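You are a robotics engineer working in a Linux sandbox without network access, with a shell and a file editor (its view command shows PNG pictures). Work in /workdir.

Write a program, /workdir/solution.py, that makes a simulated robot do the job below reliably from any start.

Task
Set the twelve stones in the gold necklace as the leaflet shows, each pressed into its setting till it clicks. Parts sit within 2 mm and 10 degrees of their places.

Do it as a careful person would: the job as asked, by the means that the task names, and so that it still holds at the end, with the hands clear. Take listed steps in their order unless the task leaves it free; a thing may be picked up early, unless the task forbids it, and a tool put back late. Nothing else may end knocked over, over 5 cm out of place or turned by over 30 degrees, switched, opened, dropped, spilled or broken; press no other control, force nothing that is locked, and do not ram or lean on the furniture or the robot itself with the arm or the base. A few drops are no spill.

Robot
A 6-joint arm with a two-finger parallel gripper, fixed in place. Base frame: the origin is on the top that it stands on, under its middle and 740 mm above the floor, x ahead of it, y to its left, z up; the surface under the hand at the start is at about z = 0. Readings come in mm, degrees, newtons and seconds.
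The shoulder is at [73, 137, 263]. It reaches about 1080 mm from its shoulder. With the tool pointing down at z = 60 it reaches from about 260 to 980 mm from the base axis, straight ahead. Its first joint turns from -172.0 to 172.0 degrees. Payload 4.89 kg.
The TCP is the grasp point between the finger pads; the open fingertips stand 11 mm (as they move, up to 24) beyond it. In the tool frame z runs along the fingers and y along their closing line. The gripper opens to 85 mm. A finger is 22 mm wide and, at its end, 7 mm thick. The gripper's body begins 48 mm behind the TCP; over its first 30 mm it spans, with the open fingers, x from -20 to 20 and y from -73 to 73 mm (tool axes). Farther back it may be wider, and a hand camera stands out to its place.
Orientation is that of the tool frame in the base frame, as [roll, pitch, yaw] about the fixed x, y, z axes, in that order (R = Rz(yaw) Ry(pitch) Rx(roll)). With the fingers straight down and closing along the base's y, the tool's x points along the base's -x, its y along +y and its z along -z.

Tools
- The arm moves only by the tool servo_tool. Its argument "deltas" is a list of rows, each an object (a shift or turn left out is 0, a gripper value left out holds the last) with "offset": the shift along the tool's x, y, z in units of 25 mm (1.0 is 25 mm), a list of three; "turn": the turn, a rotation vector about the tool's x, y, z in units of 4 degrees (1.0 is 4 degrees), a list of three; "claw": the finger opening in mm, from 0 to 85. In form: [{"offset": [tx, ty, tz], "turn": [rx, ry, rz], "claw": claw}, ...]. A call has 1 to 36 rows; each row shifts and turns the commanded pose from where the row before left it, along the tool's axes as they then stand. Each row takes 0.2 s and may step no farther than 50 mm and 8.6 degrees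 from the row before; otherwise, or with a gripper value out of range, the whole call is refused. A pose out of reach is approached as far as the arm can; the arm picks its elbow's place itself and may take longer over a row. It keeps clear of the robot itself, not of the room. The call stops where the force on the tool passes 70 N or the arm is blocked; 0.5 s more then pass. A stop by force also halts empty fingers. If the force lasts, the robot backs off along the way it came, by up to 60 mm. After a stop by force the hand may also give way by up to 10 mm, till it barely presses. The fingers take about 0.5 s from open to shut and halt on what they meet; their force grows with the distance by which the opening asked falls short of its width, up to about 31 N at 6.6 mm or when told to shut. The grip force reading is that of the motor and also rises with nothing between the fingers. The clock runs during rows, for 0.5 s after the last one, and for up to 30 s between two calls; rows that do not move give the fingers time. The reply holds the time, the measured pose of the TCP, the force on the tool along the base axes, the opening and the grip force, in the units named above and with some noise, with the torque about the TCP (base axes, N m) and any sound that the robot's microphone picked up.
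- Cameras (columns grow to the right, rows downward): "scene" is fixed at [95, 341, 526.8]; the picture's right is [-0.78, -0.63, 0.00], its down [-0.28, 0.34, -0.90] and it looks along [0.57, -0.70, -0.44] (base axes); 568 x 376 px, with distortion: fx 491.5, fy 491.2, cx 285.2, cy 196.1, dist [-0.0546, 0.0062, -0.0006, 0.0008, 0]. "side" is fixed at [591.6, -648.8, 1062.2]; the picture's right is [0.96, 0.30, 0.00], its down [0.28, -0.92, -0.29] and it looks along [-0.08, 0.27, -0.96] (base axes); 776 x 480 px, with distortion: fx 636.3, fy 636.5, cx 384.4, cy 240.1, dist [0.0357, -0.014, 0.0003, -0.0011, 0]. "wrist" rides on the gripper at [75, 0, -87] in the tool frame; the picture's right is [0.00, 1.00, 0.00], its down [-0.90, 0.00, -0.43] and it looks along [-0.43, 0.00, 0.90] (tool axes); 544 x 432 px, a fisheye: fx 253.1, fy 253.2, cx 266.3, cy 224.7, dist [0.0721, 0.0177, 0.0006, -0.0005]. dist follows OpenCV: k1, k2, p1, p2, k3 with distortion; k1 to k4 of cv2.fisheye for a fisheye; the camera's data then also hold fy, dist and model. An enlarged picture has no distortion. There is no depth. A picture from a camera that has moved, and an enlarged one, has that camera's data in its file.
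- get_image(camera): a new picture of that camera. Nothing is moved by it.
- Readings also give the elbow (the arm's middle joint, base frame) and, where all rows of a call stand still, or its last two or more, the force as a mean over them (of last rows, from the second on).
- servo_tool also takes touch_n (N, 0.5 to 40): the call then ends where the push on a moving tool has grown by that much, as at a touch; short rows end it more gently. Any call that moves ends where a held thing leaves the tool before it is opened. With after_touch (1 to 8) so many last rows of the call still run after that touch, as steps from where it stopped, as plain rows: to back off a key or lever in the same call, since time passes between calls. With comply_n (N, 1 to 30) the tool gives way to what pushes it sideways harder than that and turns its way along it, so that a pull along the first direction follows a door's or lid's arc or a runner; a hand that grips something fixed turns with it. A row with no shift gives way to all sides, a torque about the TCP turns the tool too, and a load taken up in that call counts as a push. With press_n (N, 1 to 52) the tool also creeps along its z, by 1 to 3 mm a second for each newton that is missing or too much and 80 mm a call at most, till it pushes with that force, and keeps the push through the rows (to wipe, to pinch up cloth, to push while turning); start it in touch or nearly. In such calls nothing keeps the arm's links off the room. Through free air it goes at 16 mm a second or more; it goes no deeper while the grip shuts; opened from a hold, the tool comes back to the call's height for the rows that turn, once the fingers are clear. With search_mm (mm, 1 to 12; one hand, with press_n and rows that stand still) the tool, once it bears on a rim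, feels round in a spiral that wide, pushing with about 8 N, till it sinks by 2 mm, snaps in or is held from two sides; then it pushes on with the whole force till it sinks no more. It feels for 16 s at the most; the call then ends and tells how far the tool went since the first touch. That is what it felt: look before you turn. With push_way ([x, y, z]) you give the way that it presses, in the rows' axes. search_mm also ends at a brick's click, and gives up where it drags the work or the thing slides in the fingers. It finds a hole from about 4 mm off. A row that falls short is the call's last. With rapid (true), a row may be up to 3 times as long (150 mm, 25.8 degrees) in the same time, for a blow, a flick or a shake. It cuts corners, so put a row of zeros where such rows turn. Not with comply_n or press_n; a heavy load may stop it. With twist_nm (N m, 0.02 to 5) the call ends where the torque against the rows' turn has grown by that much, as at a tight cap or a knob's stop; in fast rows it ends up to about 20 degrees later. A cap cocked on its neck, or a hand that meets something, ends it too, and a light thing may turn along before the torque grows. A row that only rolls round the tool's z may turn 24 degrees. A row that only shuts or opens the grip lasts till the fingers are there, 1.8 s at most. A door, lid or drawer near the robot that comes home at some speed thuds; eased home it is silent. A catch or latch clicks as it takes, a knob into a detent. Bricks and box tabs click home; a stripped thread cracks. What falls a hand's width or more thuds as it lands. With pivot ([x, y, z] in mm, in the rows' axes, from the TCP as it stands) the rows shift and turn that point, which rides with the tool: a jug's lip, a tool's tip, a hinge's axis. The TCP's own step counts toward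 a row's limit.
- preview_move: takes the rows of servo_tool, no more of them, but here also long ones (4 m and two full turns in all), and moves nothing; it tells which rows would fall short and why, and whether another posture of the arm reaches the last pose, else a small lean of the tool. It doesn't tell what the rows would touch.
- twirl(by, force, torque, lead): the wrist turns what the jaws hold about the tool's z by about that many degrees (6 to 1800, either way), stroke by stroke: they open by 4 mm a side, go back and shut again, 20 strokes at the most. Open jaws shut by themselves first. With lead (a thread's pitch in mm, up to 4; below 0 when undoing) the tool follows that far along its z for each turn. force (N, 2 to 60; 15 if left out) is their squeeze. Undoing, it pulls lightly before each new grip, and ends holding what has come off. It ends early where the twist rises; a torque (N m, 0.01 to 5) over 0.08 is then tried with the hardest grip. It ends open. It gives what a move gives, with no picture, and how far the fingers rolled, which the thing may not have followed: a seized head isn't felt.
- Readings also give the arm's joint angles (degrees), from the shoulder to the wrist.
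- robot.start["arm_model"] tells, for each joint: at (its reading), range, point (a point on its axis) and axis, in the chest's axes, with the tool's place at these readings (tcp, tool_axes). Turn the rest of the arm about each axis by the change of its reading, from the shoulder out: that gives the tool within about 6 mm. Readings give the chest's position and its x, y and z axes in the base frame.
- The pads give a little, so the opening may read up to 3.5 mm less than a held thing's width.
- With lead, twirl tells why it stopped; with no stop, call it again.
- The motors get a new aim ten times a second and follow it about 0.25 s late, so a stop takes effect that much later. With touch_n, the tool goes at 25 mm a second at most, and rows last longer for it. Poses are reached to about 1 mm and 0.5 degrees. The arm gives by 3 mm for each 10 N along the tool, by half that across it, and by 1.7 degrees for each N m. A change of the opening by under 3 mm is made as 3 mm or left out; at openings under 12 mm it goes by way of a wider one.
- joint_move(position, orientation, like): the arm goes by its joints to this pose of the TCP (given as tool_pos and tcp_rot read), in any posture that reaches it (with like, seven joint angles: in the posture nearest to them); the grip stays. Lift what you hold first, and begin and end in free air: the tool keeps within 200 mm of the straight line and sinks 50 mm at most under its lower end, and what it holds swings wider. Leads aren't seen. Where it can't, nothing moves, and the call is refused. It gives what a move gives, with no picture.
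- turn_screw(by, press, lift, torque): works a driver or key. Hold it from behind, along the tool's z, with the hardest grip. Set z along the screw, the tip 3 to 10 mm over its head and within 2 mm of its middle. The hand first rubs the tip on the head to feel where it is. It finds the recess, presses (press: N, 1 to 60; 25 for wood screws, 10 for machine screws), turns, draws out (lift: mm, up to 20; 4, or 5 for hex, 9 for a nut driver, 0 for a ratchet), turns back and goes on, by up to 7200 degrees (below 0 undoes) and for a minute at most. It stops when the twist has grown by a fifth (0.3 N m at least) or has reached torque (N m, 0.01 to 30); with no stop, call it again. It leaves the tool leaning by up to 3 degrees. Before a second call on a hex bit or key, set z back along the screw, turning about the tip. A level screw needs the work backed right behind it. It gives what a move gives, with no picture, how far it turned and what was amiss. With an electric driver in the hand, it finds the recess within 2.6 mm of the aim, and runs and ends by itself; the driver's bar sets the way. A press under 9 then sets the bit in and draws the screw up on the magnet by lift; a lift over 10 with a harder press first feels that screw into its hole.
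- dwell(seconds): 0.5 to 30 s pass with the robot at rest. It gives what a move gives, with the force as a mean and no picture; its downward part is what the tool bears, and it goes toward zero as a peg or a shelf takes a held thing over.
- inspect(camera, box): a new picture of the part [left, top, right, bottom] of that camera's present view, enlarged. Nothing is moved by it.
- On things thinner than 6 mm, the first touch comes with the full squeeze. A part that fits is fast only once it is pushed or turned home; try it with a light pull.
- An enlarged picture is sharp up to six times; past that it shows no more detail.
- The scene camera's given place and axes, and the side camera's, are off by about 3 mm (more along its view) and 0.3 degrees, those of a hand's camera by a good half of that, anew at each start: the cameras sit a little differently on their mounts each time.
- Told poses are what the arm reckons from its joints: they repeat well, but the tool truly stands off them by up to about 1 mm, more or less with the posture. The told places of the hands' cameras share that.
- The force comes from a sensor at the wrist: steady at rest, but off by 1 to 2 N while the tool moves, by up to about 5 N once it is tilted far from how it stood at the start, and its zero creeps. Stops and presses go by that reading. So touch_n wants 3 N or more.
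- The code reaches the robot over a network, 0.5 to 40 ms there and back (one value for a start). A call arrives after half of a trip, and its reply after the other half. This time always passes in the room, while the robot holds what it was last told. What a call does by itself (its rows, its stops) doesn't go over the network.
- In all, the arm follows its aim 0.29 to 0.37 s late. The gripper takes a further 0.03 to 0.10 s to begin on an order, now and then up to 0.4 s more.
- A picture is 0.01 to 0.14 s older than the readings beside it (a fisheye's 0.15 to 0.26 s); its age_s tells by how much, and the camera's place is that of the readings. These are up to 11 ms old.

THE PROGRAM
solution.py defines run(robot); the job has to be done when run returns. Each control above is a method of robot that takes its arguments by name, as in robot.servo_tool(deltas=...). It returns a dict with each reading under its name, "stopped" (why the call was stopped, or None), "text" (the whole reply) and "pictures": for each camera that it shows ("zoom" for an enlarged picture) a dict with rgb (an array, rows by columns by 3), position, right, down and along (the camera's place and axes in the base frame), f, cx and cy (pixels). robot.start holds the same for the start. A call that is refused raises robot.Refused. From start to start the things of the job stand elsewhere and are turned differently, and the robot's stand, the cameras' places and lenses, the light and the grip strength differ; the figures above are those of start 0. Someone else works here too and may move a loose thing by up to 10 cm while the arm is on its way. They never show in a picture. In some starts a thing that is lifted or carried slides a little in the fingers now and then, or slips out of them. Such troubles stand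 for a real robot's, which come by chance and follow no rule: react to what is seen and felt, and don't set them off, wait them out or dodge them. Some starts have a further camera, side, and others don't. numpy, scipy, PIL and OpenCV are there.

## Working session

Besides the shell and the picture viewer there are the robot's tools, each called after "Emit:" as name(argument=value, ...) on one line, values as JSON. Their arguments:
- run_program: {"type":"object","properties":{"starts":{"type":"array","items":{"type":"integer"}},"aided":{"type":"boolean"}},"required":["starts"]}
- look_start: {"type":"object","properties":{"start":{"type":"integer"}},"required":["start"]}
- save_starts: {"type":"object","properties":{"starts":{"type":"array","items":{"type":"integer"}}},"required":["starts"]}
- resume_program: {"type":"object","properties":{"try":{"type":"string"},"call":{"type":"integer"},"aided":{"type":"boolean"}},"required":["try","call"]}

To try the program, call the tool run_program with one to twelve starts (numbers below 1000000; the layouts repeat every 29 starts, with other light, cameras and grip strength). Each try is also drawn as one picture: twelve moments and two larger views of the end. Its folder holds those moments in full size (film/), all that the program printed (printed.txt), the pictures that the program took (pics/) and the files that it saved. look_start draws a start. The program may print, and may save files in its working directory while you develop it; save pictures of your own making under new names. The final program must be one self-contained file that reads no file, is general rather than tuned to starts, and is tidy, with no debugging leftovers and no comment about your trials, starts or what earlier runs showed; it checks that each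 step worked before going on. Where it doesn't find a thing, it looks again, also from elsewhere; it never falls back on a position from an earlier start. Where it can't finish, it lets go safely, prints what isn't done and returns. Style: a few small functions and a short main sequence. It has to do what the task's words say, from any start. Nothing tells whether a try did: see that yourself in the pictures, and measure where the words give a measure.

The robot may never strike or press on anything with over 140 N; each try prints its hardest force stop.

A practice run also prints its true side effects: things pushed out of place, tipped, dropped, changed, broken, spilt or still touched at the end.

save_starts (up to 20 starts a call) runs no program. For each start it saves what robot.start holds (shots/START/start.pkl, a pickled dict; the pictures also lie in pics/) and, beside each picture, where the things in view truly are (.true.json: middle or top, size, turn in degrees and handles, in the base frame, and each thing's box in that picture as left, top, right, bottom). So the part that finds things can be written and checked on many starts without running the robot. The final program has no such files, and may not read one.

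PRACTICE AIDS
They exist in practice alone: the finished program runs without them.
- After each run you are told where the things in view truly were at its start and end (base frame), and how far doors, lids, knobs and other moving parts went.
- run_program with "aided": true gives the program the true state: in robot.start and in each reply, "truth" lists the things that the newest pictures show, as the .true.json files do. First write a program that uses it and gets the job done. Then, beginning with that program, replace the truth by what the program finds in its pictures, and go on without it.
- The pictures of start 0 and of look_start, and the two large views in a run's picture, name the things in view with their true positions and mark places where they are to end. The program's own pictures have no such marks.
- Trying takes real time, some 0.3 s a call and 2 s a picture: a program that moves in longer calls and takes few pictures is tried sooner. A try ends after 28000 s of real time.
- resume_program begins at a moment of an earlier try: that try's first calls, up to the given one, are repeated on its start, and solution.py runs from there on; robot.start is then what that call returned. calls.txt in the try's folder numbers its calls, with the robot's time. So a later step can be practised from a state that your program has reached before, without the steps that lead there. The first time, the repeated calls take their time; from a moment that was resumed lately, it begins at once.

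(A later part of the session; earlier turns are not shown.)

View /workdir/tmp/a.png

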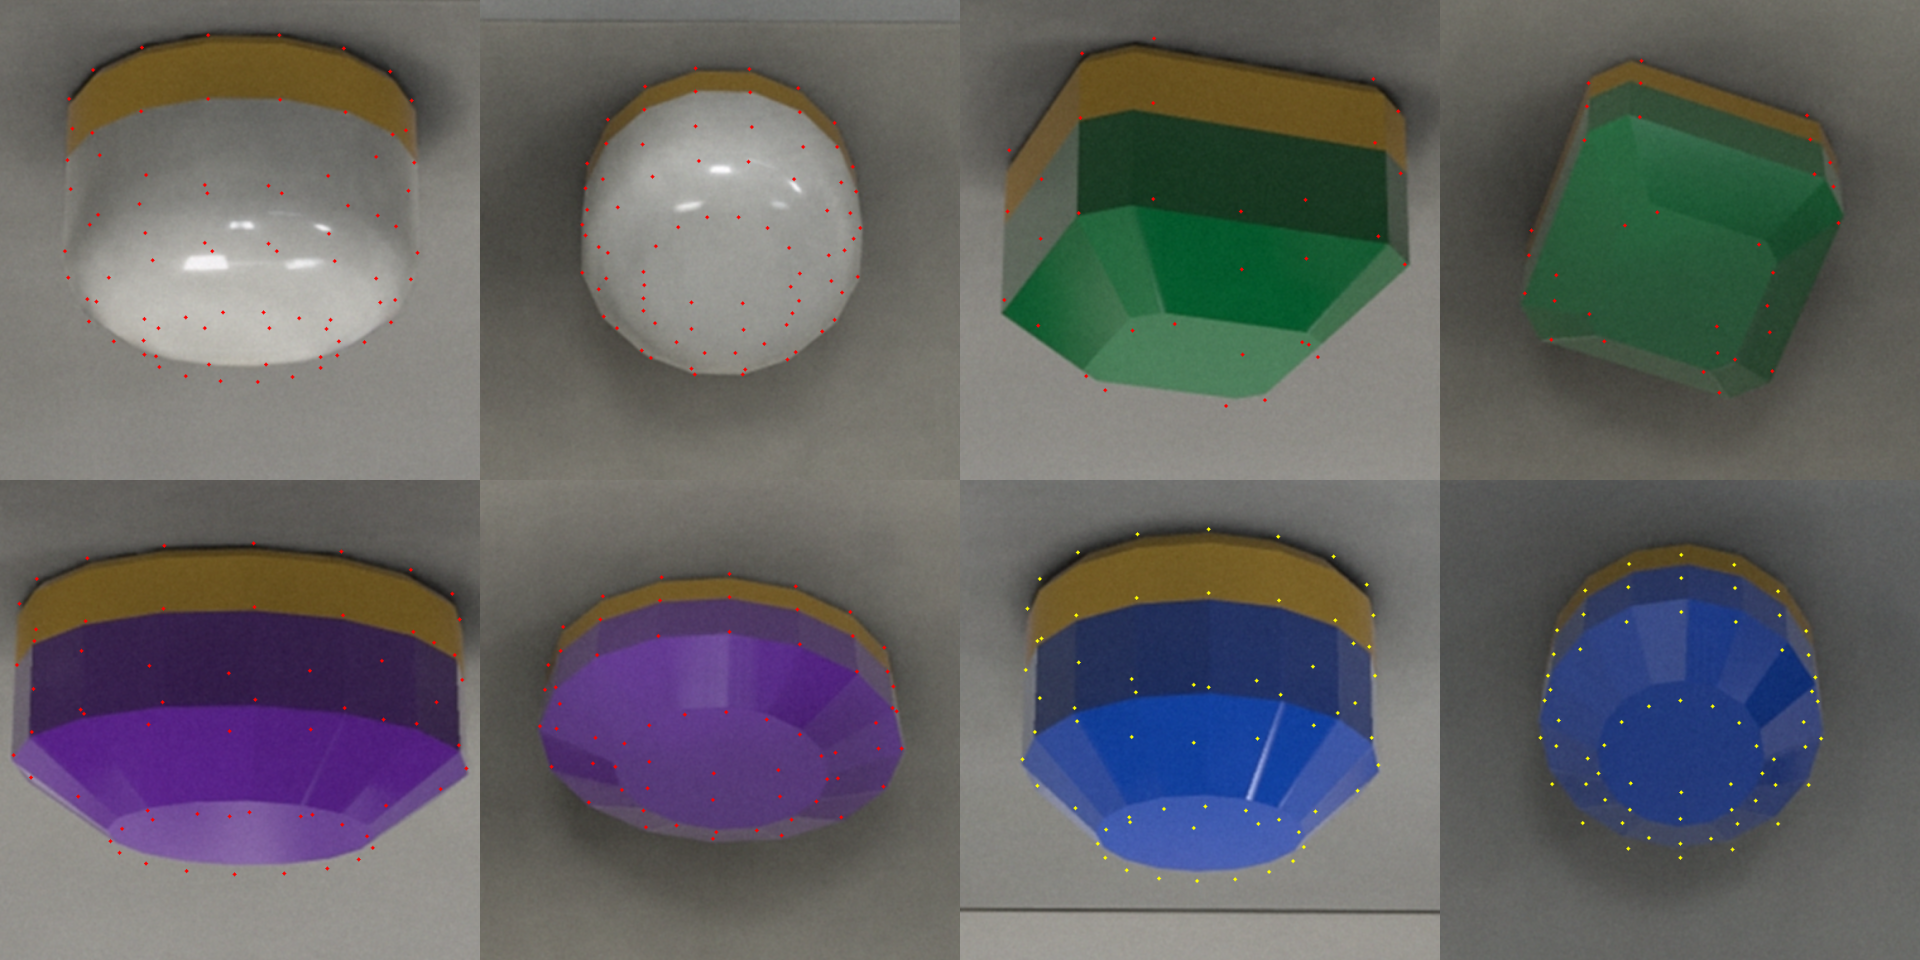

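```bash
cd /workdir; cat > dev/core1.py <<'E'
"""Set the twelve stones in the bib necklace, in the leaflet's order (mm, degrees, newtons)."""
from collections import namedtuple

import cv2
import numpy as np
from scipy.optimize import least_squares
from scipy.spatial.transform import Rotation

PLAN = [("red", 0, -33.9), ("blue", -37.7, -24.4), ("blue", 37.7, -24.4),
        ("green", -66.7, 1.6), ("green", 66.7, 1.6), ("white", -80.0, 38.2), ("white", 80.0, 38.2),
        ("orange", 0, -73.9), ("purple", -40.2, -67.0), ("purple", 40.2, -67.0), ("white", -75.9, -47.1), ("white", 75.9, -47.1)]
SETTINGS = np.array([place for _, *place in PLAN])
SLATE_HALF, SLATE_Z, FLOOR_Z = np.array([115, 107.5]), 15.5, 17.2
PARKING = (0, 35)
PANELS = [(-191, -79, 16, 107), (-61, 61, 23, 123), (79, 191, 14, 117), (-191, -79, 148, 239), (-55, 56, 148, 239), (80, 191, 148, 239)]
TIP, GRIP_Z, CARRY_Z, HIGH_Z = 24.3, 28.5, 68, 300
WIDTH = dict(red=15, purple=15, blue=18, white=18, green=17, orange=17)
PERIOD = dict(red=180, purple=180, blue=1, white=1, green=90, orange=90)

Pose = namedtuple("Pose", "pos yaw lean")


class Trouble(Exception):
    pass


def wrap(angle, period=360):
    return (angle + period / 2) % period - period / 2


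def spin(yaw):
    c, s = np.cos(np.radians(yaw)), np.sin(np.radians(yaw))
    return np.array([[c, -s, 0], [s, c, 0], [0, 0, 1]])


def tool_axes(yaw, lean):
    c, s = np.cos(np.radians(lean)), np.sin(np.radians(lean))
    return spin(yaw) @ np.array([[c, 0, -s], [0, -1, 0], [-s, 0, -c]])


def grid(*axes):
    return np.stack(np.meshgrid(*axes, indexing="ij"), -1)


def at_height(xy, z):
    xy = np.asarray(xy, float)[..., :2]
    return np.concatenate([xy, np.full_like(xy[..., :1], z)], -1)


class Frame:
    def __init__(self, x, y, yaw):
        self.origin, self.yaw, self.axes = np.array([x, y, 0.0]), yaw, spin(yaw)

    def to_base(self, points):
        return np.asarray(points, float) @ self.axes.T + self.origin

    def from_base(self, points):
        return (points - self.origin) @ self.axes


class View:
    def __init__(self, picture, mount=np.zeros(6)):
        self.picture, self.rgb = picture, picture["rgb"]
        told = np.array([picture["right"], picture["down"], picture["along"]], float).T
        self.eye = picture["position"] + told @ mount[:3]
        self.axes = told @ Rotation.from_rotvec(mount[3:], degrees=True).as_matrix()
        self.f, self.centre = picture["f"], np.array([picture["cx"], picture["cy"]])

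    def project(self, points):
        local = (points - self.eye) @ self.axes
        flat = local[..., :2] / np.maximum(local[..., 2:], 1e-3)
        if "dist" in self.picture:
            r = np.linalg.norm(flat, axis=-1, keepdims=True) + 1e-9
            t = np.arctan(r) if self.picture["model"] == "fisheye" else r
            k1, k2 = self.picture["dist"][:2]
            flat = flat / r * np.where(t < 1.5, t * (1 + k1 * t**2 + k2 * t**4), 10)
        return self.centre + self.f * flat

    def on_plane(self, pixel, z):
        ray = self.axes @ np.append((pixel - self.centre) / self.f, 1)
        return self.eye + ray * (z - self.eye[2]) / ray[2]

    def sample(self, points):
        pixels = self.project(points).astype(np.float32)
        return cv2.remap(self.rgb, pixels[..., 0], pixels[..., 1], cv2.INTER_LINEAR, borderValue=(128, 128, 128))


def home_yaw(pos):
    x, y = pos[0] - 60, pos[1]
    return 180 + np.degrees(np.arctan2(y, x) - np.arcsin(133 / max(np.hypot(x, y), 200)))


def reachable(pose):
    x, _, z = tool_axes(pose.yaw, pose.lean).T
    wrist = pose.pos - 242.4 * z
    out = -spin(home_yaw(wrist))[:, 0]
    link = np.cross(z, np.cross([0, 0, 1], out))
    link /= np.linalg.norm(link)
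    span = wrist - 99.7 * link - (60, 0, 263)
    return 170 < np.hypot(span @ out, span[2]) < 808 and x @ link < 0.93


class Hand:
    def __init__(self, robot):
        self.robot, self.mount = robot, np.zeros(6)
        self.read(robot.start)
        self.aim_pos, self.aim_axes = self.pos, self.axes
        self.pose = Pose(self.pos, robot.start["tcp_rot"][2], 0)
        self.lens, self.lens_pos, self.lens_axes = View(robot.start["pictures"]["wrist"]), self.pos, self.axes

    def read(self, reply):
        self.reply = reply
        self.pos = np.array(reply["tool_pos"], float)
        self.axes = Rotation.from_euler("xyz", reply["tcp_rot"], degrees=True).as_matrix()

    def send(self, rows, **limits):
        self.read(self.robot.servo_tool(deltas=rows, **limits))
        if self.reply["stopped"] or limits:
            self.aim_pos = np.append(self.aim_pos[:2], self.pos[2])
        if np.linalg.norm(self.aim_pos - self.pos) > 3 or np.abs(self.aim_axes - self.axes).max() > 0.03:
            self.aim_pos, self.aim_axes = self.pos, self.axes
        self.pose = self.pose._replace(pos=self.aim_pos)
        return not self.reply["stopped"]

    def move(self, pos, yaw=None, lean=None, claw=None, step=40.0, **limits):
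        start, pos = self.pose, np.array(pos, float)
        yaw, lean = start.yaw if yaw is None else yaw, start.lean if lean is None else lean
        yaws = [home_yaw(p) + wrap(y - home_yaw(p)) for p, y in ((start.pos, start.yaw), (pos, yaw))]
        count = int(max(np.linalg.norm(pos - start.pos) / step, np.hypot(yaws[1] - yaws[0], lean - start.lean) / 7.5)) + 1
        rows = []
        for *place, y, l in np.linspace([*start.pos, yaws[0], start.lean], [*pos, yaws[1], lean], count + 1)[1:]:
            axes = tool_axes(y, l)
            turn = Rotation.from_matrix(self.aim_axes.T @ axes).as_rotvec(degrees=True)
            rows.append({"offset": ((place - self.aim_pos) @ self.aim_axes / 25).tolist(), "turn": (turn / 4).tolist()})
            self.aim_pos, self.aim_axes = np.array(place), axes
            if claw is not None:
                rows[-1]["claw"] = claw
            self.pose = Pose(self.aim_pos, y, l)
            if len(rows) == 35 and not self.send(rows, **limits):
                return False
            rows = rows[len(rows) // 35 * 35:]
        return self.send(rows + [{"offset": [0, 0, 0]}], **limits)

    def grip(self, claw):
        self.send([{"claw": claw}, {"claw": claw}])
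        return self.reply["grip_width"]

    def look(self, point, half):
        middle = self.lens.project(self.lens_pos + self.lens_axes @ ((point - self.pos) @ self.axes))
        middle = np.clip(middle, half, np.array(self.lens.rgb.shape[1::-1]) - half)
        box = [int(v) for v in (*(middle - half), *(middle + half))]
        self.seen = self.robot.inspect(camera="wrist", box=box)
        return View(self.seen["pictures"]["zoom"], self.mount)


def hsv(rgb):
    h, s, v = cv2.split(cv2.cvtColor(rgb.astype(np.float32) / 255, cv2.COLOR_RGB2HSV))
    return h, s, v


def disc(size):
    return cv2.getStructuringElement(cv2.MORPH_ELLIPSE, (size, size))


def spot_slate(view):
    ground = at_height(grid(*[np.arange(-1100, 1100, 5.0)] * 2), FLOOR_Z)
    h, s, v = hsv(view.sample(ground))
    gold = (h > 26) & (h < 70) & (s > 0.33)
    dark = (v < 0.7 * np.median(view.rgb) / 255) & ~gold
    patch, best = at_height(grid(*[np.arange(-160, 161, 5.0)] * 2), 0), (0, None)
    for yaw in range(0, 360, 6):
        local = (patch @ spin(yaw))[..., :2]
        gap = np.linalg.norm(local[:, :, None] - SETTINGS, axis=-1).min(-1)
        bib, rest = (m / m.sum() for m in (gap < 18, (gap > 30) & (np.abs(local) < SLATE_HALF - 3).all(-1)))
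        score = cv2.filter2D(np.float32(gold), -1, bib - rest) + 0.3 * cv2.filter2D(np.float32(dark), -1, rest)
        if score.max() > best[0]:
            best = score.max(), Frame(*ground.reshape(-1, 3)[score.argmax(), :2], yaw)
    return best


def find_floors(view, slate):
    ground = slate.to_base(at_height(grid(*[np.arange(-110, 110, 0.25)] * 2), FLOOR_Z))
    top = cv2.GaussianBlur(view.sample(ground), (0, 0), 1)
    h, s, _ = hsv(top)
    red = top[..., 0]
    floor = (red < 0.7 * cv2.morphologyEx(red, cv2.MORPH_CLOSE, np.ones((77, 77)))) & (h > 20) & (h < 75) & (s > 0.3)
    count, labels, stats, _ = cv2.connectedComponentsWithStats(cv2.morphologyEx(np.uint8(floor), cv2.MORPH_OPEN, disc(25)))
    found = {}
    for label in range(1, count):
        if 135 < stats[label, cv2.CC_STAT_AREA] / 16 < 195:
            middle = ground[labels == label].mean(0)
            gaps = np.linalg.norm(slate.from_base(middle)[:2] - SETTINGS, axis=1)
            if gaps.min() < 15:
                found[gaps.argmin()] = middle
    return found


def survey_pose(point):
    yaw = home_yaw(point)
    for lean in range(0, 41, 5):
        axes = tool_axes(yaw, lean)
        ray, eye = axes @ (-0.17, 0, 0.985), axes @ (75, 0, -87)
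        pose = Pose(point - ray * (point[2] - HIGH_Z - eye[2]) / ray[2] - eye, yaw, lean)
        if reachable(pose):
            break
    return pose


def look_down(hand, point):
    if hand.pos[2] < HIGH_Z - 5:
        hand.move(at_height(hand.pose.pos, HIGH_Z), claw=85)
    hand.move(*survey_pose(point))
    return hand.look(point, 135)


def measure_slate(hand, slate):
    sightings = []
    for z, turn in ((230, 0), (170, -55), (190, 55)):
        middle = slate.to_base((0, -15, FLOOR_Z))
        yaw = slate.yaw - 90 + turn
        hand.move(at_height(middle - 28 * spin(yaw)[:, 0], z), yaw, 0)
        view = hand.look(middle, 105)
        floors = find_floors(view, slate)
        sightings += [(view.picture, SETTINGS[k], view.project(p)) for k, p in floors.items()]
        if len(floors) < 8:
            return None

    def misfit(x):
        errors = [View(picture, x[3:]).project(Frame(*x[:3]).to_base((*place, FLOOR_Z))) - pixel for picture, place, pixel in sightings]
        return np.concatenate([*errors, x[3:6] / 3, x[6:] / 0.4])

    fit = least_squares(misfit, [*slate.origin[:2], slate.yaw, 0, 0, 0, 0, 0, 0], loss="soft_l1")
    hand.mount = fit.x[3:]
    print("cal", len(sightings), fit.x.round(2), fit.fun.std().round(2))
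    return Frame(*fit.x[:3])


def find_leaflet(hand, slate):
    hand.move(slate.to_base((0, 20, 340)), slate.yaw - 90, 25)
    view = View(hand.robot.get_image(camera="wrist")["pictures"]["wrist"], hand.mount)
    rims = []
    for grow in (-6, 5):
        ring = [np.linspace(a, b, 4, endpoint=False) for l, r, lo, hi in PANELS[:3]
                for corners in [np.array([(l - grow, lo - grow), (r + grow, lo - grow), (r + grow, hi + grow), (l - grow, hi + grow)])]
                for a, b in zip(corners, np.roll(corners, 1, 0))]
        rims.append(np.concatenate(ring) @ np.array([(1, 0, 0), (0, 0.5, 0.866)]))
    best = np.array([0, 170, 0])
    for spread, steps in (((150, 66, 24), (51, 23, 21)), ((6, 6, 2.4), (9, 9, 9))):
        trials = best + grid(*[np.linspace(-s, s, n) for s, n in zip(spread, steps)]).reshape(-1, 3)
        points = slate.to_base([Frame(*trial).to_base(np.concatenate(rims)) for trial in trials])
        inner, outer = np.split(view.sample(points).mean(-1), 2, axis=1)
        contrast = np.minimum(outer - inner, 70).mean(1)
        best = trials[contrast.argmax()]
    print("leaflet", best, contrast.max())
    return Frame(*slate.to_base((*best[:2], 0))[:2], slate.yaw + best[2])


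def hand_balls(opening):
    side = [(x, opening / 2 + 3.5, 20.5, 4.5) for x in (-8, 0, 8)] + [
        (0, opening / 2 + 3, 5, 12), (0, opening / 2 + 13, -20, 17), (0, 42, -45, 19), (0, 50, -68, 22)]
    middle = [(0, 0, -68, 35), (0, 0, -110, 42), (0, 0, -170, 44), (0, 0, -240, 62), (81, 0, -96, 23), (-43, 0, -95, 28)]
    return np.array(side + [(x, -y, z, r) for x, y, z, r in side] + middle)


def clearance(pose, opening, slate, leaflet, others):
    balls = hand_balls(opening)
    centres, radii = pose.pos + balls[:, :3] @ tool_axes(pose.yaw, pose.lean).T, balls[:, 3]
    a, b, z = leaflet.from_base(centres).T
    board = np.linalg.norm(np.maximum([np.abs(a) - 210, 0.5 * z - 0.866 * b, z - 265], 0), axis=0) - 6
    gaps = [board, np.linalg.norm(np.maximum(np.abs(slate.from_base(centres)) - (*SLATE_HALF, SLATE_Z), 0), axis=1)]
    for other in others:
        gaps.append(np.hypot(np.maximum(np.linalg.norm(centres[:, :2] - other[:2], axis=1) - 11.5, 0), np.maximum(z - other[2] - 14, 0)))
    return (np.min(gaps, axis=0) - radii).min()


def grasp_pose(place, yaw, lean):
    s, c = np.sin(np.radians(abs(lean))), np.cos(np.radians(lean))
    if not lean:
        return Pose(place + (0, 0, GRIP_Z), yaw, 0)
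    corner = place + spin(yaw) @ (np.sign(lean) * 11 * max(c - 2 * s, 0.2), 0, 1.5)
    return Pose(corner - tool_axes(yaw, lean) @ (np.sign(lean) * 11, 0, TIP), yaw, lean)


def front_of(pose, slate):
    u, v, z = slate.from_base(pose.pos)
    return pose._replace(pos=slate.to_base((u, min(v, 60), z)))


def plan_grasp(kind, place, stone_yaw, slate, leaflet, others):
    options = []
    for turn in np.arange(-180, 180, 5):
        for lean in range(0, 46, 5):
            skew = wrap(turn, PERIOD[kind])
            yaw = stone_yaw + turn
            if abs(skew) <= 25 or abs(skew) >= 85:
                cost = abs(wrap(yaw - slate.yaw + 90)) / 10 + (30 if lean or skew else 0) + lean + min(abs(skew), 30) / 2
                options.append((cost, yaw, lean, skew))
    best = (np.inf, None, None, None)
    for cost, yaw, lean, skew in sorted(options):
        if cost > best[0]:
            break
        grasp = grasp_pose(place, yaw, lean)
        hover = grasp._replace(pos=at_height(grasp.pos, CARRY_Z))
        front = front_of(hover, slate)
        opening = WIDTH[kind] + 10 + (8 if skew else 0)
        if all(map(reachable, (grasp, hover, front))):
            way = [grasp, *(hover._replace(pos=p) for p in np.linspace(hover.pos, front.pos, 4))]
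            room = min(clearance(pose, opening, slate, leaflet, others) for pose in way)
            cost += 10 * max(4 - room, 0) + 100 * max(-room, 0)
            if cost < best[0]:
                best = cost, grasp, opening, bool(lean or skew)
    return best


def travel(hand, slate, goal, claw=None):
    here, gate = front_of(hand.pose, slate), front_of(goal, slate)
    for pose in (here, gate, goal):
        if np.linalg.norm(pose.pos - hand.pose.pos) > 0.01 or pose is gate:
            if not hand.move(*pose, claw=claw):
                raise Trouble("the arm was stopped on its way")
E
cat > dev/main1.py <<'E'


import pickle
LOG = []
TRUTH = {}
def kind_of(t):
    return next((k for k in WIDTH if k in t["name"]), None) if ("stone" in t["name"] or "button" in t["name"]) else None
def log(hand, tag, view, **kw):
    p = dict(view.picture); p["rgb"] = cv2.imencode(".png", p["rgb"])[1]
    LOG.append(dict(tag=tag, pic=p, pos=hand.pos, axes=hand.axes, mount=hand.mount, width=hand.reply["grip_width"], truth=hand.seen.get("truth"), **kw))
def say(hand, *a):
    r = hand.reply
    print(*a, "| t", r["time"], "err", (hand.pos - hand.pose.pos).round(1), "z", r["tool_pos"][2], "F", r["contact_force"], "w", r["grip_width"], r["grasp_force"], (r["stopped"] or "")[:90], r.get("heard", ""), [k for k in r if "reach" in k])
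def stones_in(truth):
    return [(kind_of(t), at_height(t["centre"], t["foot_top_z"][0]), t["yaw"] - 90, t["tilt"]) for t in truth if kind_of(t)]

def run(robot):
    try:
        work(robot)
    finally:
        pickle.dump(LOG, open("log.pkl", "wb"))

def work(robot):
    hand = Hand(robot)
    score, slate = max((spot_slate(View(p)) for p in robot.start["pictures"].values()), key=lambda s: s[0])
    view = look_down(hand, slate.to_base((0, 0, 0))); log(hand, "slate", view)
    score, slate = spot_slate(view)
    look = hand.look
    def look2(*a):
        v = look(*a); log(hand, "cal", v); return v
    hand.look = look2
    slate = measure_slate(hand, slate)
    hand.look = look
    leaflet = find_leaflet(hand, slate)
    LOG.append(dict(tag="frames", slate=(*slate.origin[:2], slate.yaw), leaflet=(*leaflet.origin[:2], leaflet.yaw), start={k: robot.start[k] for k in ("tool_pos", "truth")}))
    stones = {}
    for u, v in ((280, 120), (280, -190), (0, -230), (-280, -190), (-280, 120)):
        view = look_down(hand, slate.to_base((u, v, 0))); log(hand, "survey", view); say(hand, "survey", hand.pose.lean)
        for s in stones_in(hand.seen["truth"]): stones[tuple(s[1][:2])] = s
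    stones = list(stones.values())
    print(len(stones), "stones")
    hand.move(slate.to_base((-100, -60, HIGH_Z)), slate.yaw - 90, 0)
    for n, (kind, *uv) in enumerate(PLAN):
        seat = slate.to_base((*uv, FLOOR_Z))
        mine = [s for s in stones if s[0] == kind]
        if not mine: print("no", kind); continue
        stone = min(mine, key=lambda s: np.linalg.norm(s[1] - seat)); stones = [s for s in stones if s is not stone]
        for attempt in range(4):
            cost, grasp, opening, park = plan_grasp(kind, stone[1], stone[2], slate, leaflet, [s[1] for s in stones]) if stone[1][2] < 5 else (0, grasp_pose(stone[1], stone[2] + wrap(slate.yaw - 90 - stone[2], PERIOD[kind]) - wrap(0), 0), WIDTH[kind] + 10, False)
            print("==", n, kind, slate.from_base(stone[1]).round(), "cost", round(cost), "turn", round(wrap(grasp.yaw - slate.yaw + 90)), "lean", grasp.lean, park)
            travel(hand, slate, grasp._replace(pos=at_height(grasp.pos, CARRY_Z)), opening)
            view = hand.look(stone[1] + (0, 0, 6), 60); log(hand, "close", view, kind=kind, place=stone[1])
            now = min((s for s in stones_in(hand.seen["truth"]) if s[0] == kind), key=lambda s: np.linalg.norm(s[1] - stone[1]), default=None)
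            if now is None or np.linalg.norm(now[1] - stone[1]) > 3:
                print("MOVED", now)
                travel(hand, slate, front_of(hand.pose, slate))
                view = look_down(hand, stone[1]); log(hand, "survey", view)
                stone = min((s for s in stones_in(hand.seen["truth"]) if s[0] == kind and s[1][2] < 16.5 and all(np.linalg.norm(s[1] - o[1]) > 3 for o in stones)), key=lambda s: np.linalg.norm(s[1] - stone[1]))
                hand.move(slate.to_base((-100, -60, HIGH_Z)), slate.yaw - 90, 0)
                continue
            hand.move(grasp.pos, step=5, touch_n=6); say(hand, "down")
            hand.grip(0); say(hand, "grip")
            view = hand.look(stone[1] + (0, 0, 6), 45); log(hand, "grip", view, kind=kind)
            held = (stone[1] - hand.pos) @ hand.axes
            hand.move(at_height(grasp.pos, CARRY_Z), step=20); say(hand, "lift")
            if park:
                spot = slate.to_base((*PARKING, SLATE_Z))
                drop = grasp_pose(spot, slate.yaw - 160, grasp.lean)
                travel(hand, slate, drop._replace(pos=at_height(drop.pos, CARRY_Z + 10))); say(hand, "carry")
                view = hand.look(hand.pos + hand.axes @ held, 45); log(hand, "heldlean", view, kind=kind)
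                hand.move(drop.pos - (0, 0, 3), step=3, touch_n=4); say(hand, "parked")
                hand.grip(opening)
                hand.move(at_height(drop.pos, CARRY_Z + 10))
                view = hand.look(spot, 60); log(hand, "parked", view, kind=kind)
                stone = min((s for s in stones_in(hand.seen["truth"]) if s[0] == kind), key=lambda s: np.linalg.norm(s[1] - spot)); print(stone)
                stone = (kind, at_height(stone[1], SLATE_Z), stone[2])
                continue
            above = seat - tool_axes(slate.yaw - 90, 0) @ held
            travel(hand, slate, Pose(at_height(above + slate.axes[:, 1] * 10, CARRY_Z), slate.yaw - 90, 0)); say(hand, "carry")
            view = hand.look(hand.pos + hand.axes @ (5, 0, 24), 48); log(hand, "held", view, kind=kind, n=n)
            fl = find_floors(view, slate); print("floor", {int(k): ((p - slate.to_base((*SETTINGS[k], FLOOR_Z))) @ slate.axes).round(2) for k, p in fl.items()})
            t = min(stones_in(hand.seen["truth"]), key=lambda s: np.linalg.norm(s[1] - hand.pos), default=None)
            if hand.reply["grip_width"] < 8:
                print("LOST")
                view = look_down(hand, seat); log(hand, "survey", view); print(stones_in(hand.seen["truth"]))
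                break
            now = (t[1] - hand.pos) @ hand.axes; print("held", held.round(1), now.round(1), "tilt", t[3], "yaw", wrap(t[2] - slate.yaw + 90, PERIOD[kind]))
            if np.abs(now - held).max() > 1.5: above = seat - tool_axes(slate.yaw - 90, 0) @ now; print("SLID")
            hand.move(above + (0, 0, 8))
            hand.move(above - (0, 0, 1), step=2, touch_n=5); say(hand, "touch", (hand.pos - above).round(1))
            for force in (20, 35, 50):
                hand.send([{"offset": [0, 0, 0]}] * 4, press_n=force); say(hand, "press", force, (hand.pos - above).round(1))
                if hand.reply.get("heard"): break
            hand.move(hand.pos + (0, 0, 0.5), claw=WIDTH[kind] + 10); say(hand, "open")
            hand.move(at_height(hand.pose.pos, CARRY_Z)); say(hand, "up")
            break
    view = look_down(hand, slate.to_base((0, 0, 0))); log(hand, "end", view)
    for s in stones_in(hand.seen["truth"]): print(s[0], slate.from_base(s[1]).round(1), wrap(s[2] - slate.yaw + 90).round(), s[3])
E
cat dev/core1.py dev/main1.py > solution.py
```

```text
(no output)
```

Emit:
run_program(starts=[3], aided=true)

```text
start 3: the program ran to its end; ended at 282 s after 208 calls; force stops 2, the hardest at 73 N; side effects: none; picture: runs/008_start3/film.png
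truly, at the start (base frame, mm): white pearl button middle [461.0, -225.0, 6.0], turned 123.0 degrees; square green stone middle [450.0, -115.0, 6.0], turned -65.0 degrees; round blue stone middle [820.0, -283.0, 6.0], turned 47.0 degrees; oval red stone middle [557.0, -67.0, 6.0], turned -86.0 degrees; round blue stone middle [633.0, -480.0, 6.0], turned 65.0 degrees; square green stone middle [596.0, -519.0, 6.0], turned 111.0 degrees; white pearl button middle [781.0, -471.0, 6.0], turned -165.0 degrees; white pearl button middle [812.0, -411.0, 6.0], turned 101.0 degrees; oval purple stone middle [369.0, -238.0, 6.0], turned -153.0 degrees; square orange stone middle [553.0, 5.0, 6.0], turned -75.0 degrees; oval purple stone middle [511.0, -134.0, 6.0], turned 41.0 degrees; white pearl button middle [947.0, -418.0, 6.0], turned 55.0 degrees; teal crystal drop middle [291.0, -31.0, 19.0], turned 135.0 degrees; setting slate middle [636.0, -255.0, 10.0], turned -45.0 degrees; white pearl bead middle [328.0, 9.0, 8.0], turned 123.0 degrees; blue barrel bead middle [366.0, 46.0, 10.0], turned 79.0 degrees
truly, at the end (base frame, mm): white pearl button middle [606.0, -172.0, 24.0], turned 148.0 degrees; square green stone middle [590.0, -207.0, 24.0], turned -45.0 degrees; round blue stone middle [592.0, -245.0, 24.0], turned 45.0 degrees; oval red stone middle [612.0, -279.0, 24.0], turned -45.0 degrees; round blue stone middle [645.0, -298.0, 24.0], turned 65.0 degrees; square green stone middle [684.0, -300.0, 24.0], turned 135.0 degrees; white pearl button middle [549.0, -235.0, 24.0], turned -165.0 degrees; white pearl button middle [719.0, -284.0, 25.0], turned 102.0 degrees; oval purple stone middle [617.0, -330.0, 24.0], turned -45.0 degrees; square orange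 stone middle [584.0, -307.0, 24.0], turned -45.0 degrees; oval purple stone middle [560.0, -274.0, 24.0], turned 135.0 degrees; white pearl button middle [656.0, -341.0, 24.0], turned -45.0 degrees; setting slate middle [636.0, -254.0, 10.0], turned -45.0 degrees; necklace leaflet middle [838.0, -93.0, 133.0], turned -50.0 degrees
6] [ 0.4 -0.5 28.6] tilt 0 yaw 0.16333193404329904
touch [ 0.3 -0.6  1.8] | t 235.6 err [ 0.3 -0.6  0. ] z 47.6 F [-0.6, -0.2, 1.0] w 17.6 41.5 stopped in row 6: the force on the tool changed by as much as was asked; the commanded pos  []
press 20 [ 0.5 -0.4  0.4] | t 237.0 err [ 0.5 -0.4  0. ] z 46.2 F [-4.5, 3.2, 18.8] w 17.6 42.0  snap []
open | t 238.7 err [0. 0. 0.] z 40.8 F [-0.1, 0.1, 3.7] w 28.4 0.1   []
up | t 239.7 err [-0.1  0.2 -1.2] z 66.8 F [-0.4, 0.3, -0.4] w 28.4 0.2   []
== 11 white [335. 106.   0.] cost 53 turn -35 lean 20 True
down | t 246.5 err [-0.   0.1  0. ] z 27.8 F [-0.7, -1.0, 1.2] w 28.4 0.0   []
grip | t 247.7 err [-0.   0.1  0. ] z 27.8 F [-0.6, -1.0, 1.5] w 18.0 41.6   []
lift | t 249.2 err [0.3 0.  0. ] z 68.0 F [-0.8, -0.9, 0.3] w 18.0 42.1   []
carry | t 253.0 err [-0.4  0.4 -0.1] z 77.9 F [-0.3, -1.0, 0.5] w 18.0 41.8   []
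parked | t 256.4 err [0.5 0.  0. ] z 44.3 F [-0.8, -0.7, 2.2] w 18.0 42.2 stopped in row 14: the force on the tool changed by as much as was asked; the commanded po  []
('white', array([ 661., -230.,   16.]), -70.0, 0)
== 11 white [ 0. 35. 16.] cost 0 turn 65 lean 0 False
down | t 265.2 err [ 0.2 -0.3  0. ] z 44.2 F [-0.2, 0.0, 0.7] w 28.0 0.1   []
grip | t 266.4 err [ 0.2 -0.3  0.1] z 44.3 F [-0.4, 0.4, 0.6] w 18.0 41.7   []
lift | t 267.7 err [ 0.   0.1 -0.3] z 67.7 F [-0.3, 0.0, -0.2] w 18.0 41.9   []
carry | t 270.3 err [0.  0.6 0.6] z 68.6 F [-0.6, 0.2, -0.2] w 18.0 41.8   []
floor {11: array([ 0.32,  0.5 , -0.  ])}
held [-0.3  0.2 28.8] [-1.1 -0.4 28.6] tilt 0 yaw 0.16333193404329904
touch [-0.2  0.2  1.1] | t 273.3 err [-0.2  0.2  0. ] z 47.1 F [-0.5, -0.2, 1.3] w 18.0 41.5 stopped in row 6: the force on the tool changed by as much as was asked; the commanded pos  []
press 20 [-0.7  0.9 -0.3] | t 274.7 err [-0.7  0.9  0. ] z 45.7 F [-6.8, 4.1, 19.9] w 18.0 41.4  snap []
open | t 275.5 err [ 0.7 -0.6  0. ] z 40.8 F [-0.7, -0.8, 1.5] w 28.4 0.0 stopped in row 2: the force on the tool passed its limit at 70 N (the readings are from af  []
up | t 276.6 err [ 0.4 -0.6  0.4] z 68.4 F [0.3, 0.2, -0.4] w 28.4 0.1   []
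white [-79.6  37.3  18. ] -167.0 0
green [-66.    1.3  18. ] 0.0 0
blue [-37.7 -24.1  18. ] 90.0 0
red [  0.6 -33.9  18. ] 0.0 0
blue [ 37.3 -23.9  18. ] 110.0 0
green [66.2  2.4 18. ] -180.0 0
white [-75.1 -47.5  18. ] -120.0 0
white [79.5 38.5 19. ] 147.0 0
purple [ 40.2 -66.3  18. ] 0.0 0
orange [  0.7 -73.5  18. ] 0.0 0
purple [-39.7 -67.2  18. ] -180.0 0
white [ 75.5 -46.4  18. ] 0.0 0
```

```bash
cd /workdir; cut -c1-200 runs/008_start3/printed.txt | head -60
```

```text
cal 36 [ 6.3562e+02 -2.5473e+02  3.1484e+02 -7.6000e-01 -1.2100e+00 -7.2000e-01
 -2.5000e-01  1.4000e-01  7.0000e-02] 0.26
leaflet [ 16.5 161.   -5.4] 70.0
survey 10.0 | t 23.3 err [-0.8  0.8 -1.5] z 298.5 F [-0.4, -0.3, 0.3] w 85.2 0.0   []
survey 5.0 | t 25.8 err [-0.4  0.6 -0.7] z 299.3 F [0.5, 0.1, 0.3] w 85.2 0.1   []
survey 0.0 | t 28.1 err [-1.2  1.7 -1.7] z 298.3 F [0.4, -0.3, 0.2] w 85.2 0.1   []
survey 0.0 | t 30.5 err [ 0.2  1.5 -2.2] z 297.8 F [0.0, -0.3, 0.1] w 85.2 0.0   []
survey 0.0 | t 33.0 err [ 0.   1.5 -1.9] z 298.1 F [-0.3, -0.4, -0.1] w 85.2 0.1   []
12 stones
== 0 red [-189.   77.    0.] cost 4 turn -41 lean 0 False
down | t 41.2 err [0.  0.5 0. ] z 27.6 F [0.0, 0.0, 0.7] w 25.2 0.0   []
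grip | t 42.8 err [0.  0.5 0. ] z 27.6 F [-0.2, 0.0, 0.6] w 14.8 41.7   []
lift | t 44.3 err [ 0.1  0.8 -0.1] z 67.9 F [-0.7, -0.5, -0.6] w 14.8 41.5   []
carry | t 47.4 err [-0.7  0.1 -0.1] z 67.9 F [-0.5, 0.5, 0.0] w 14.8 42.1   []
floor {0: array([ 0.36,  0.65, -0.  ])}
held [ 0.  -0.5 27.6] [ 0.4 -0.9 27.9] tilt 0 yaw 0.16333193404329904
touch [0.7 0.3 1.4] | t 50.3 err [0.7 0.3 0. ] z 46.2 F [0.8, -0.3, 1.1] w 14.8 41.5 stopped in row 6: the force on the tool changed by as much as was asked; the commanded pos  []
press 20 [0.9 0.3 0.3] | t 51.8 err [0.9 0.3 0. ] z 45.1 F [-3.4, 3.4, 17.9] w 14.8 41.3  snap []
open | t 52.8 err [0. 0. 0.] z 41.0 F [-1.2, -1.6, 7.9] w 25.2 0.0   []
up | t 53.8 err [ 0.3  1.  -2.6] z 65.4 F [-0.2, 0.2, -0.6] w 25.2 0.0   []
== 1 blue [150. 111.   0.] cost 0 turn 2 lean 0 False
down | t 59.3 err [0.3 0.9 0. ] z 26.9 F [-0.2, -0.4, 0.6] w 28.4 0.1   []
grip | t 60.6 err [0.3 0.9 0.1] z 27.0 F [-0.4, -0.4, 0.6] w 18.0 41.5   []
lift | t 62.0 err [0.4 0.8 0.1] z 68.1 F [-0.4, -0.3, -0.7] w 18.0 41.7   []
carry | t 65.3 err [-0.5  0.6 -0.9] z 67.1 F [0.3, -0.6, 0.1] w 18.0 41.6   []
floor {1: array([ 1.05,  0.24, -0.  ])}
held [ 0.9 -0.4 27. ] [ 0.  -0.4 27.1] tilt 0 yaw 0.16333193404329904
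touch [0.2 0.5 4.1] | t 67.8 err [0.2 0.5 0. ] z 48.3 F [0.2, -0.4, -0.3] w 18.0 41.7 stopped in row 4: the force on the tool changed by as much as was asked; the commanded pos  []
press 20 [ 0.1 -0.2  0.5] | t 69.3 err [ 0.1 -0.2  0. ] z 44.7 F [-4.3, 0.0, 18.1] w 18.0 41.4  snap []
open | t 70.7 err [0. 0. 0.] z 40.8 F [-2.1, -0.4, 9.0] w 28.4 0.3   []
up | t 71.7 err [-0.2  0.2 -2.6] z 65.4 F [-0.2, 0.0, -0.5] w 28.4 0.0   []
== 2 blue [ 158. -161.    0.] cost 0 turn 0 lean 0 False
down | t 76.2 err [-0.5  0.4  0. ] z 26.2 F [-0.6, -0.2, 0.4] w 28.4 0.1   []
grip | t 77.4 err [-0.4  0.3  0.2] z 26.4 F [-0.5, -0.6, 0.2] w 18.0 41.8   []
lift | t 78.9 err [-0.4  0.7 -0.1] z 67.9 F [-0.1, -0.3, -0.7] w 18.0 41.7   []
carry | t 80.7 err [-0.4  0.2  0.3] z 68.3 F [-0.3, -0.6, -0.1] w 18.0 42.3   []
floor {2: array([ 0.68,  0.04, -0.  ])}
held [ 0.  -0.5 26.4] [-0.5 -0.4 26.3] tilt 0 yaw 0.16333193404329904
touch [-0.1  0.2  1.3] | t 83.7 err [-0.1  0.2  0. ] z 44.9 F [-0.2, -0.5, 0.7] w 18.0 41.5 stopped in row 6: the force on the tool changed by as much as was asked; the commanded pos  []
press 20 [ 0.4 -0.1  1. ] | t 85.1 err [ 0.4 -0.1  0. ] z 44.6 F [-5.5, 3.4, 19.4] w 18.0 42.0   []
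press 35 [ 0.2 -0.3  0.8] | t 86.5 err [ 0.2 -0.3  0. ] z 44.4 F [-9.2, 6.7, 32.5] w 18.0 41.8  snap []
open | t 88.6 err [-0.7  1.  -2.7] z 42.2 F [-9.7, 7.2, 28.3] w 26.4 8.5   []
up | t 90.2 err [0. 0. 0.] z 53.5 F [-0.2, 0.0, -0.5] w 28.0 0.1   []
== 3 green [-230.  -33.    0.] cost 2 turn -20 lean 0 False
down | t 94.9 err [0.4 1.  0. ] z 30.7 F [-0.3, -0.2, 0.1] w 28.0 0.0   []
grip | t 96.1 err [0.4 1.  0.1] z 30.8 F [-0.2, -0.2, 0.9] w 16.8 42.1   []
lift | t 97.4 err [0.7 0.9 0.1] z 68.1 F [-0.5, -0.1, -0.5] w 16.8 41.4   []
carry | t 99.2 err [ 0.5  0.2 -0.8] z 67.2 F [-0.8, 0.1, 0.1] w 16.8 41.6   []
floor {3: array([ 0.7 ,  0.04, -0.  ])}
held [ 0.7 -0.8 30.8] [ 1.  -0.8 30.2] tilt 0 yaw 0.16333193404329904
touch [ 1.1 -0.2  1.6] | t 102.0 err [ 1.1 -0.2  0. ] z 49.6 F [-0.2, 0.0, 1.6] w 16.8 42.0 stopped in row 5: the force on the tool changed by as much as was asked; the commanded pos  []
press 20 [ 1.  -0.4  0. ] | t 103.4 err [ 1.  -0.4  0. ] z 48.0 F [-1.5, 0.1, 17.8] w 16.8 42.2  snap []
open | t 104.5 err [0. 0. 0.] z 41.1 F [0.2, 0.1, 0.8] w 26.8 0.0   []
up | t 105.5 err [0.8 0.2 0. ] z 68.0 F [0.0, -0.2, -0.9] w 26.8 0.0   []
== 4 green [ 159. -214.    0.] cost 2 turn -24 lean 0 False
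down | t 112.1 err [-0.2 -0.1  0. ] z 28.4 F [-0.1, -0.2, -0.2] w 26.8 0.0   []
grip | t 113.3 err [-0.2 -0.1  0. ] z 28.4 F [-0.2, 0.1, 0.2] w 16.8 41.7   []
lift | t 114.6 err [0.4 0.3 0. ] z 68.0 F [-0.5, -0.1, -0.8] w 16.8 42.1   []
carry | t 116.8 err [0.2 0.9 0. ] z 68.0 F [-0.5, -0.8, -0.1] w 16.8 41.6   []
floor {4: array([-0.06, -0.04, -0.  ])}
```

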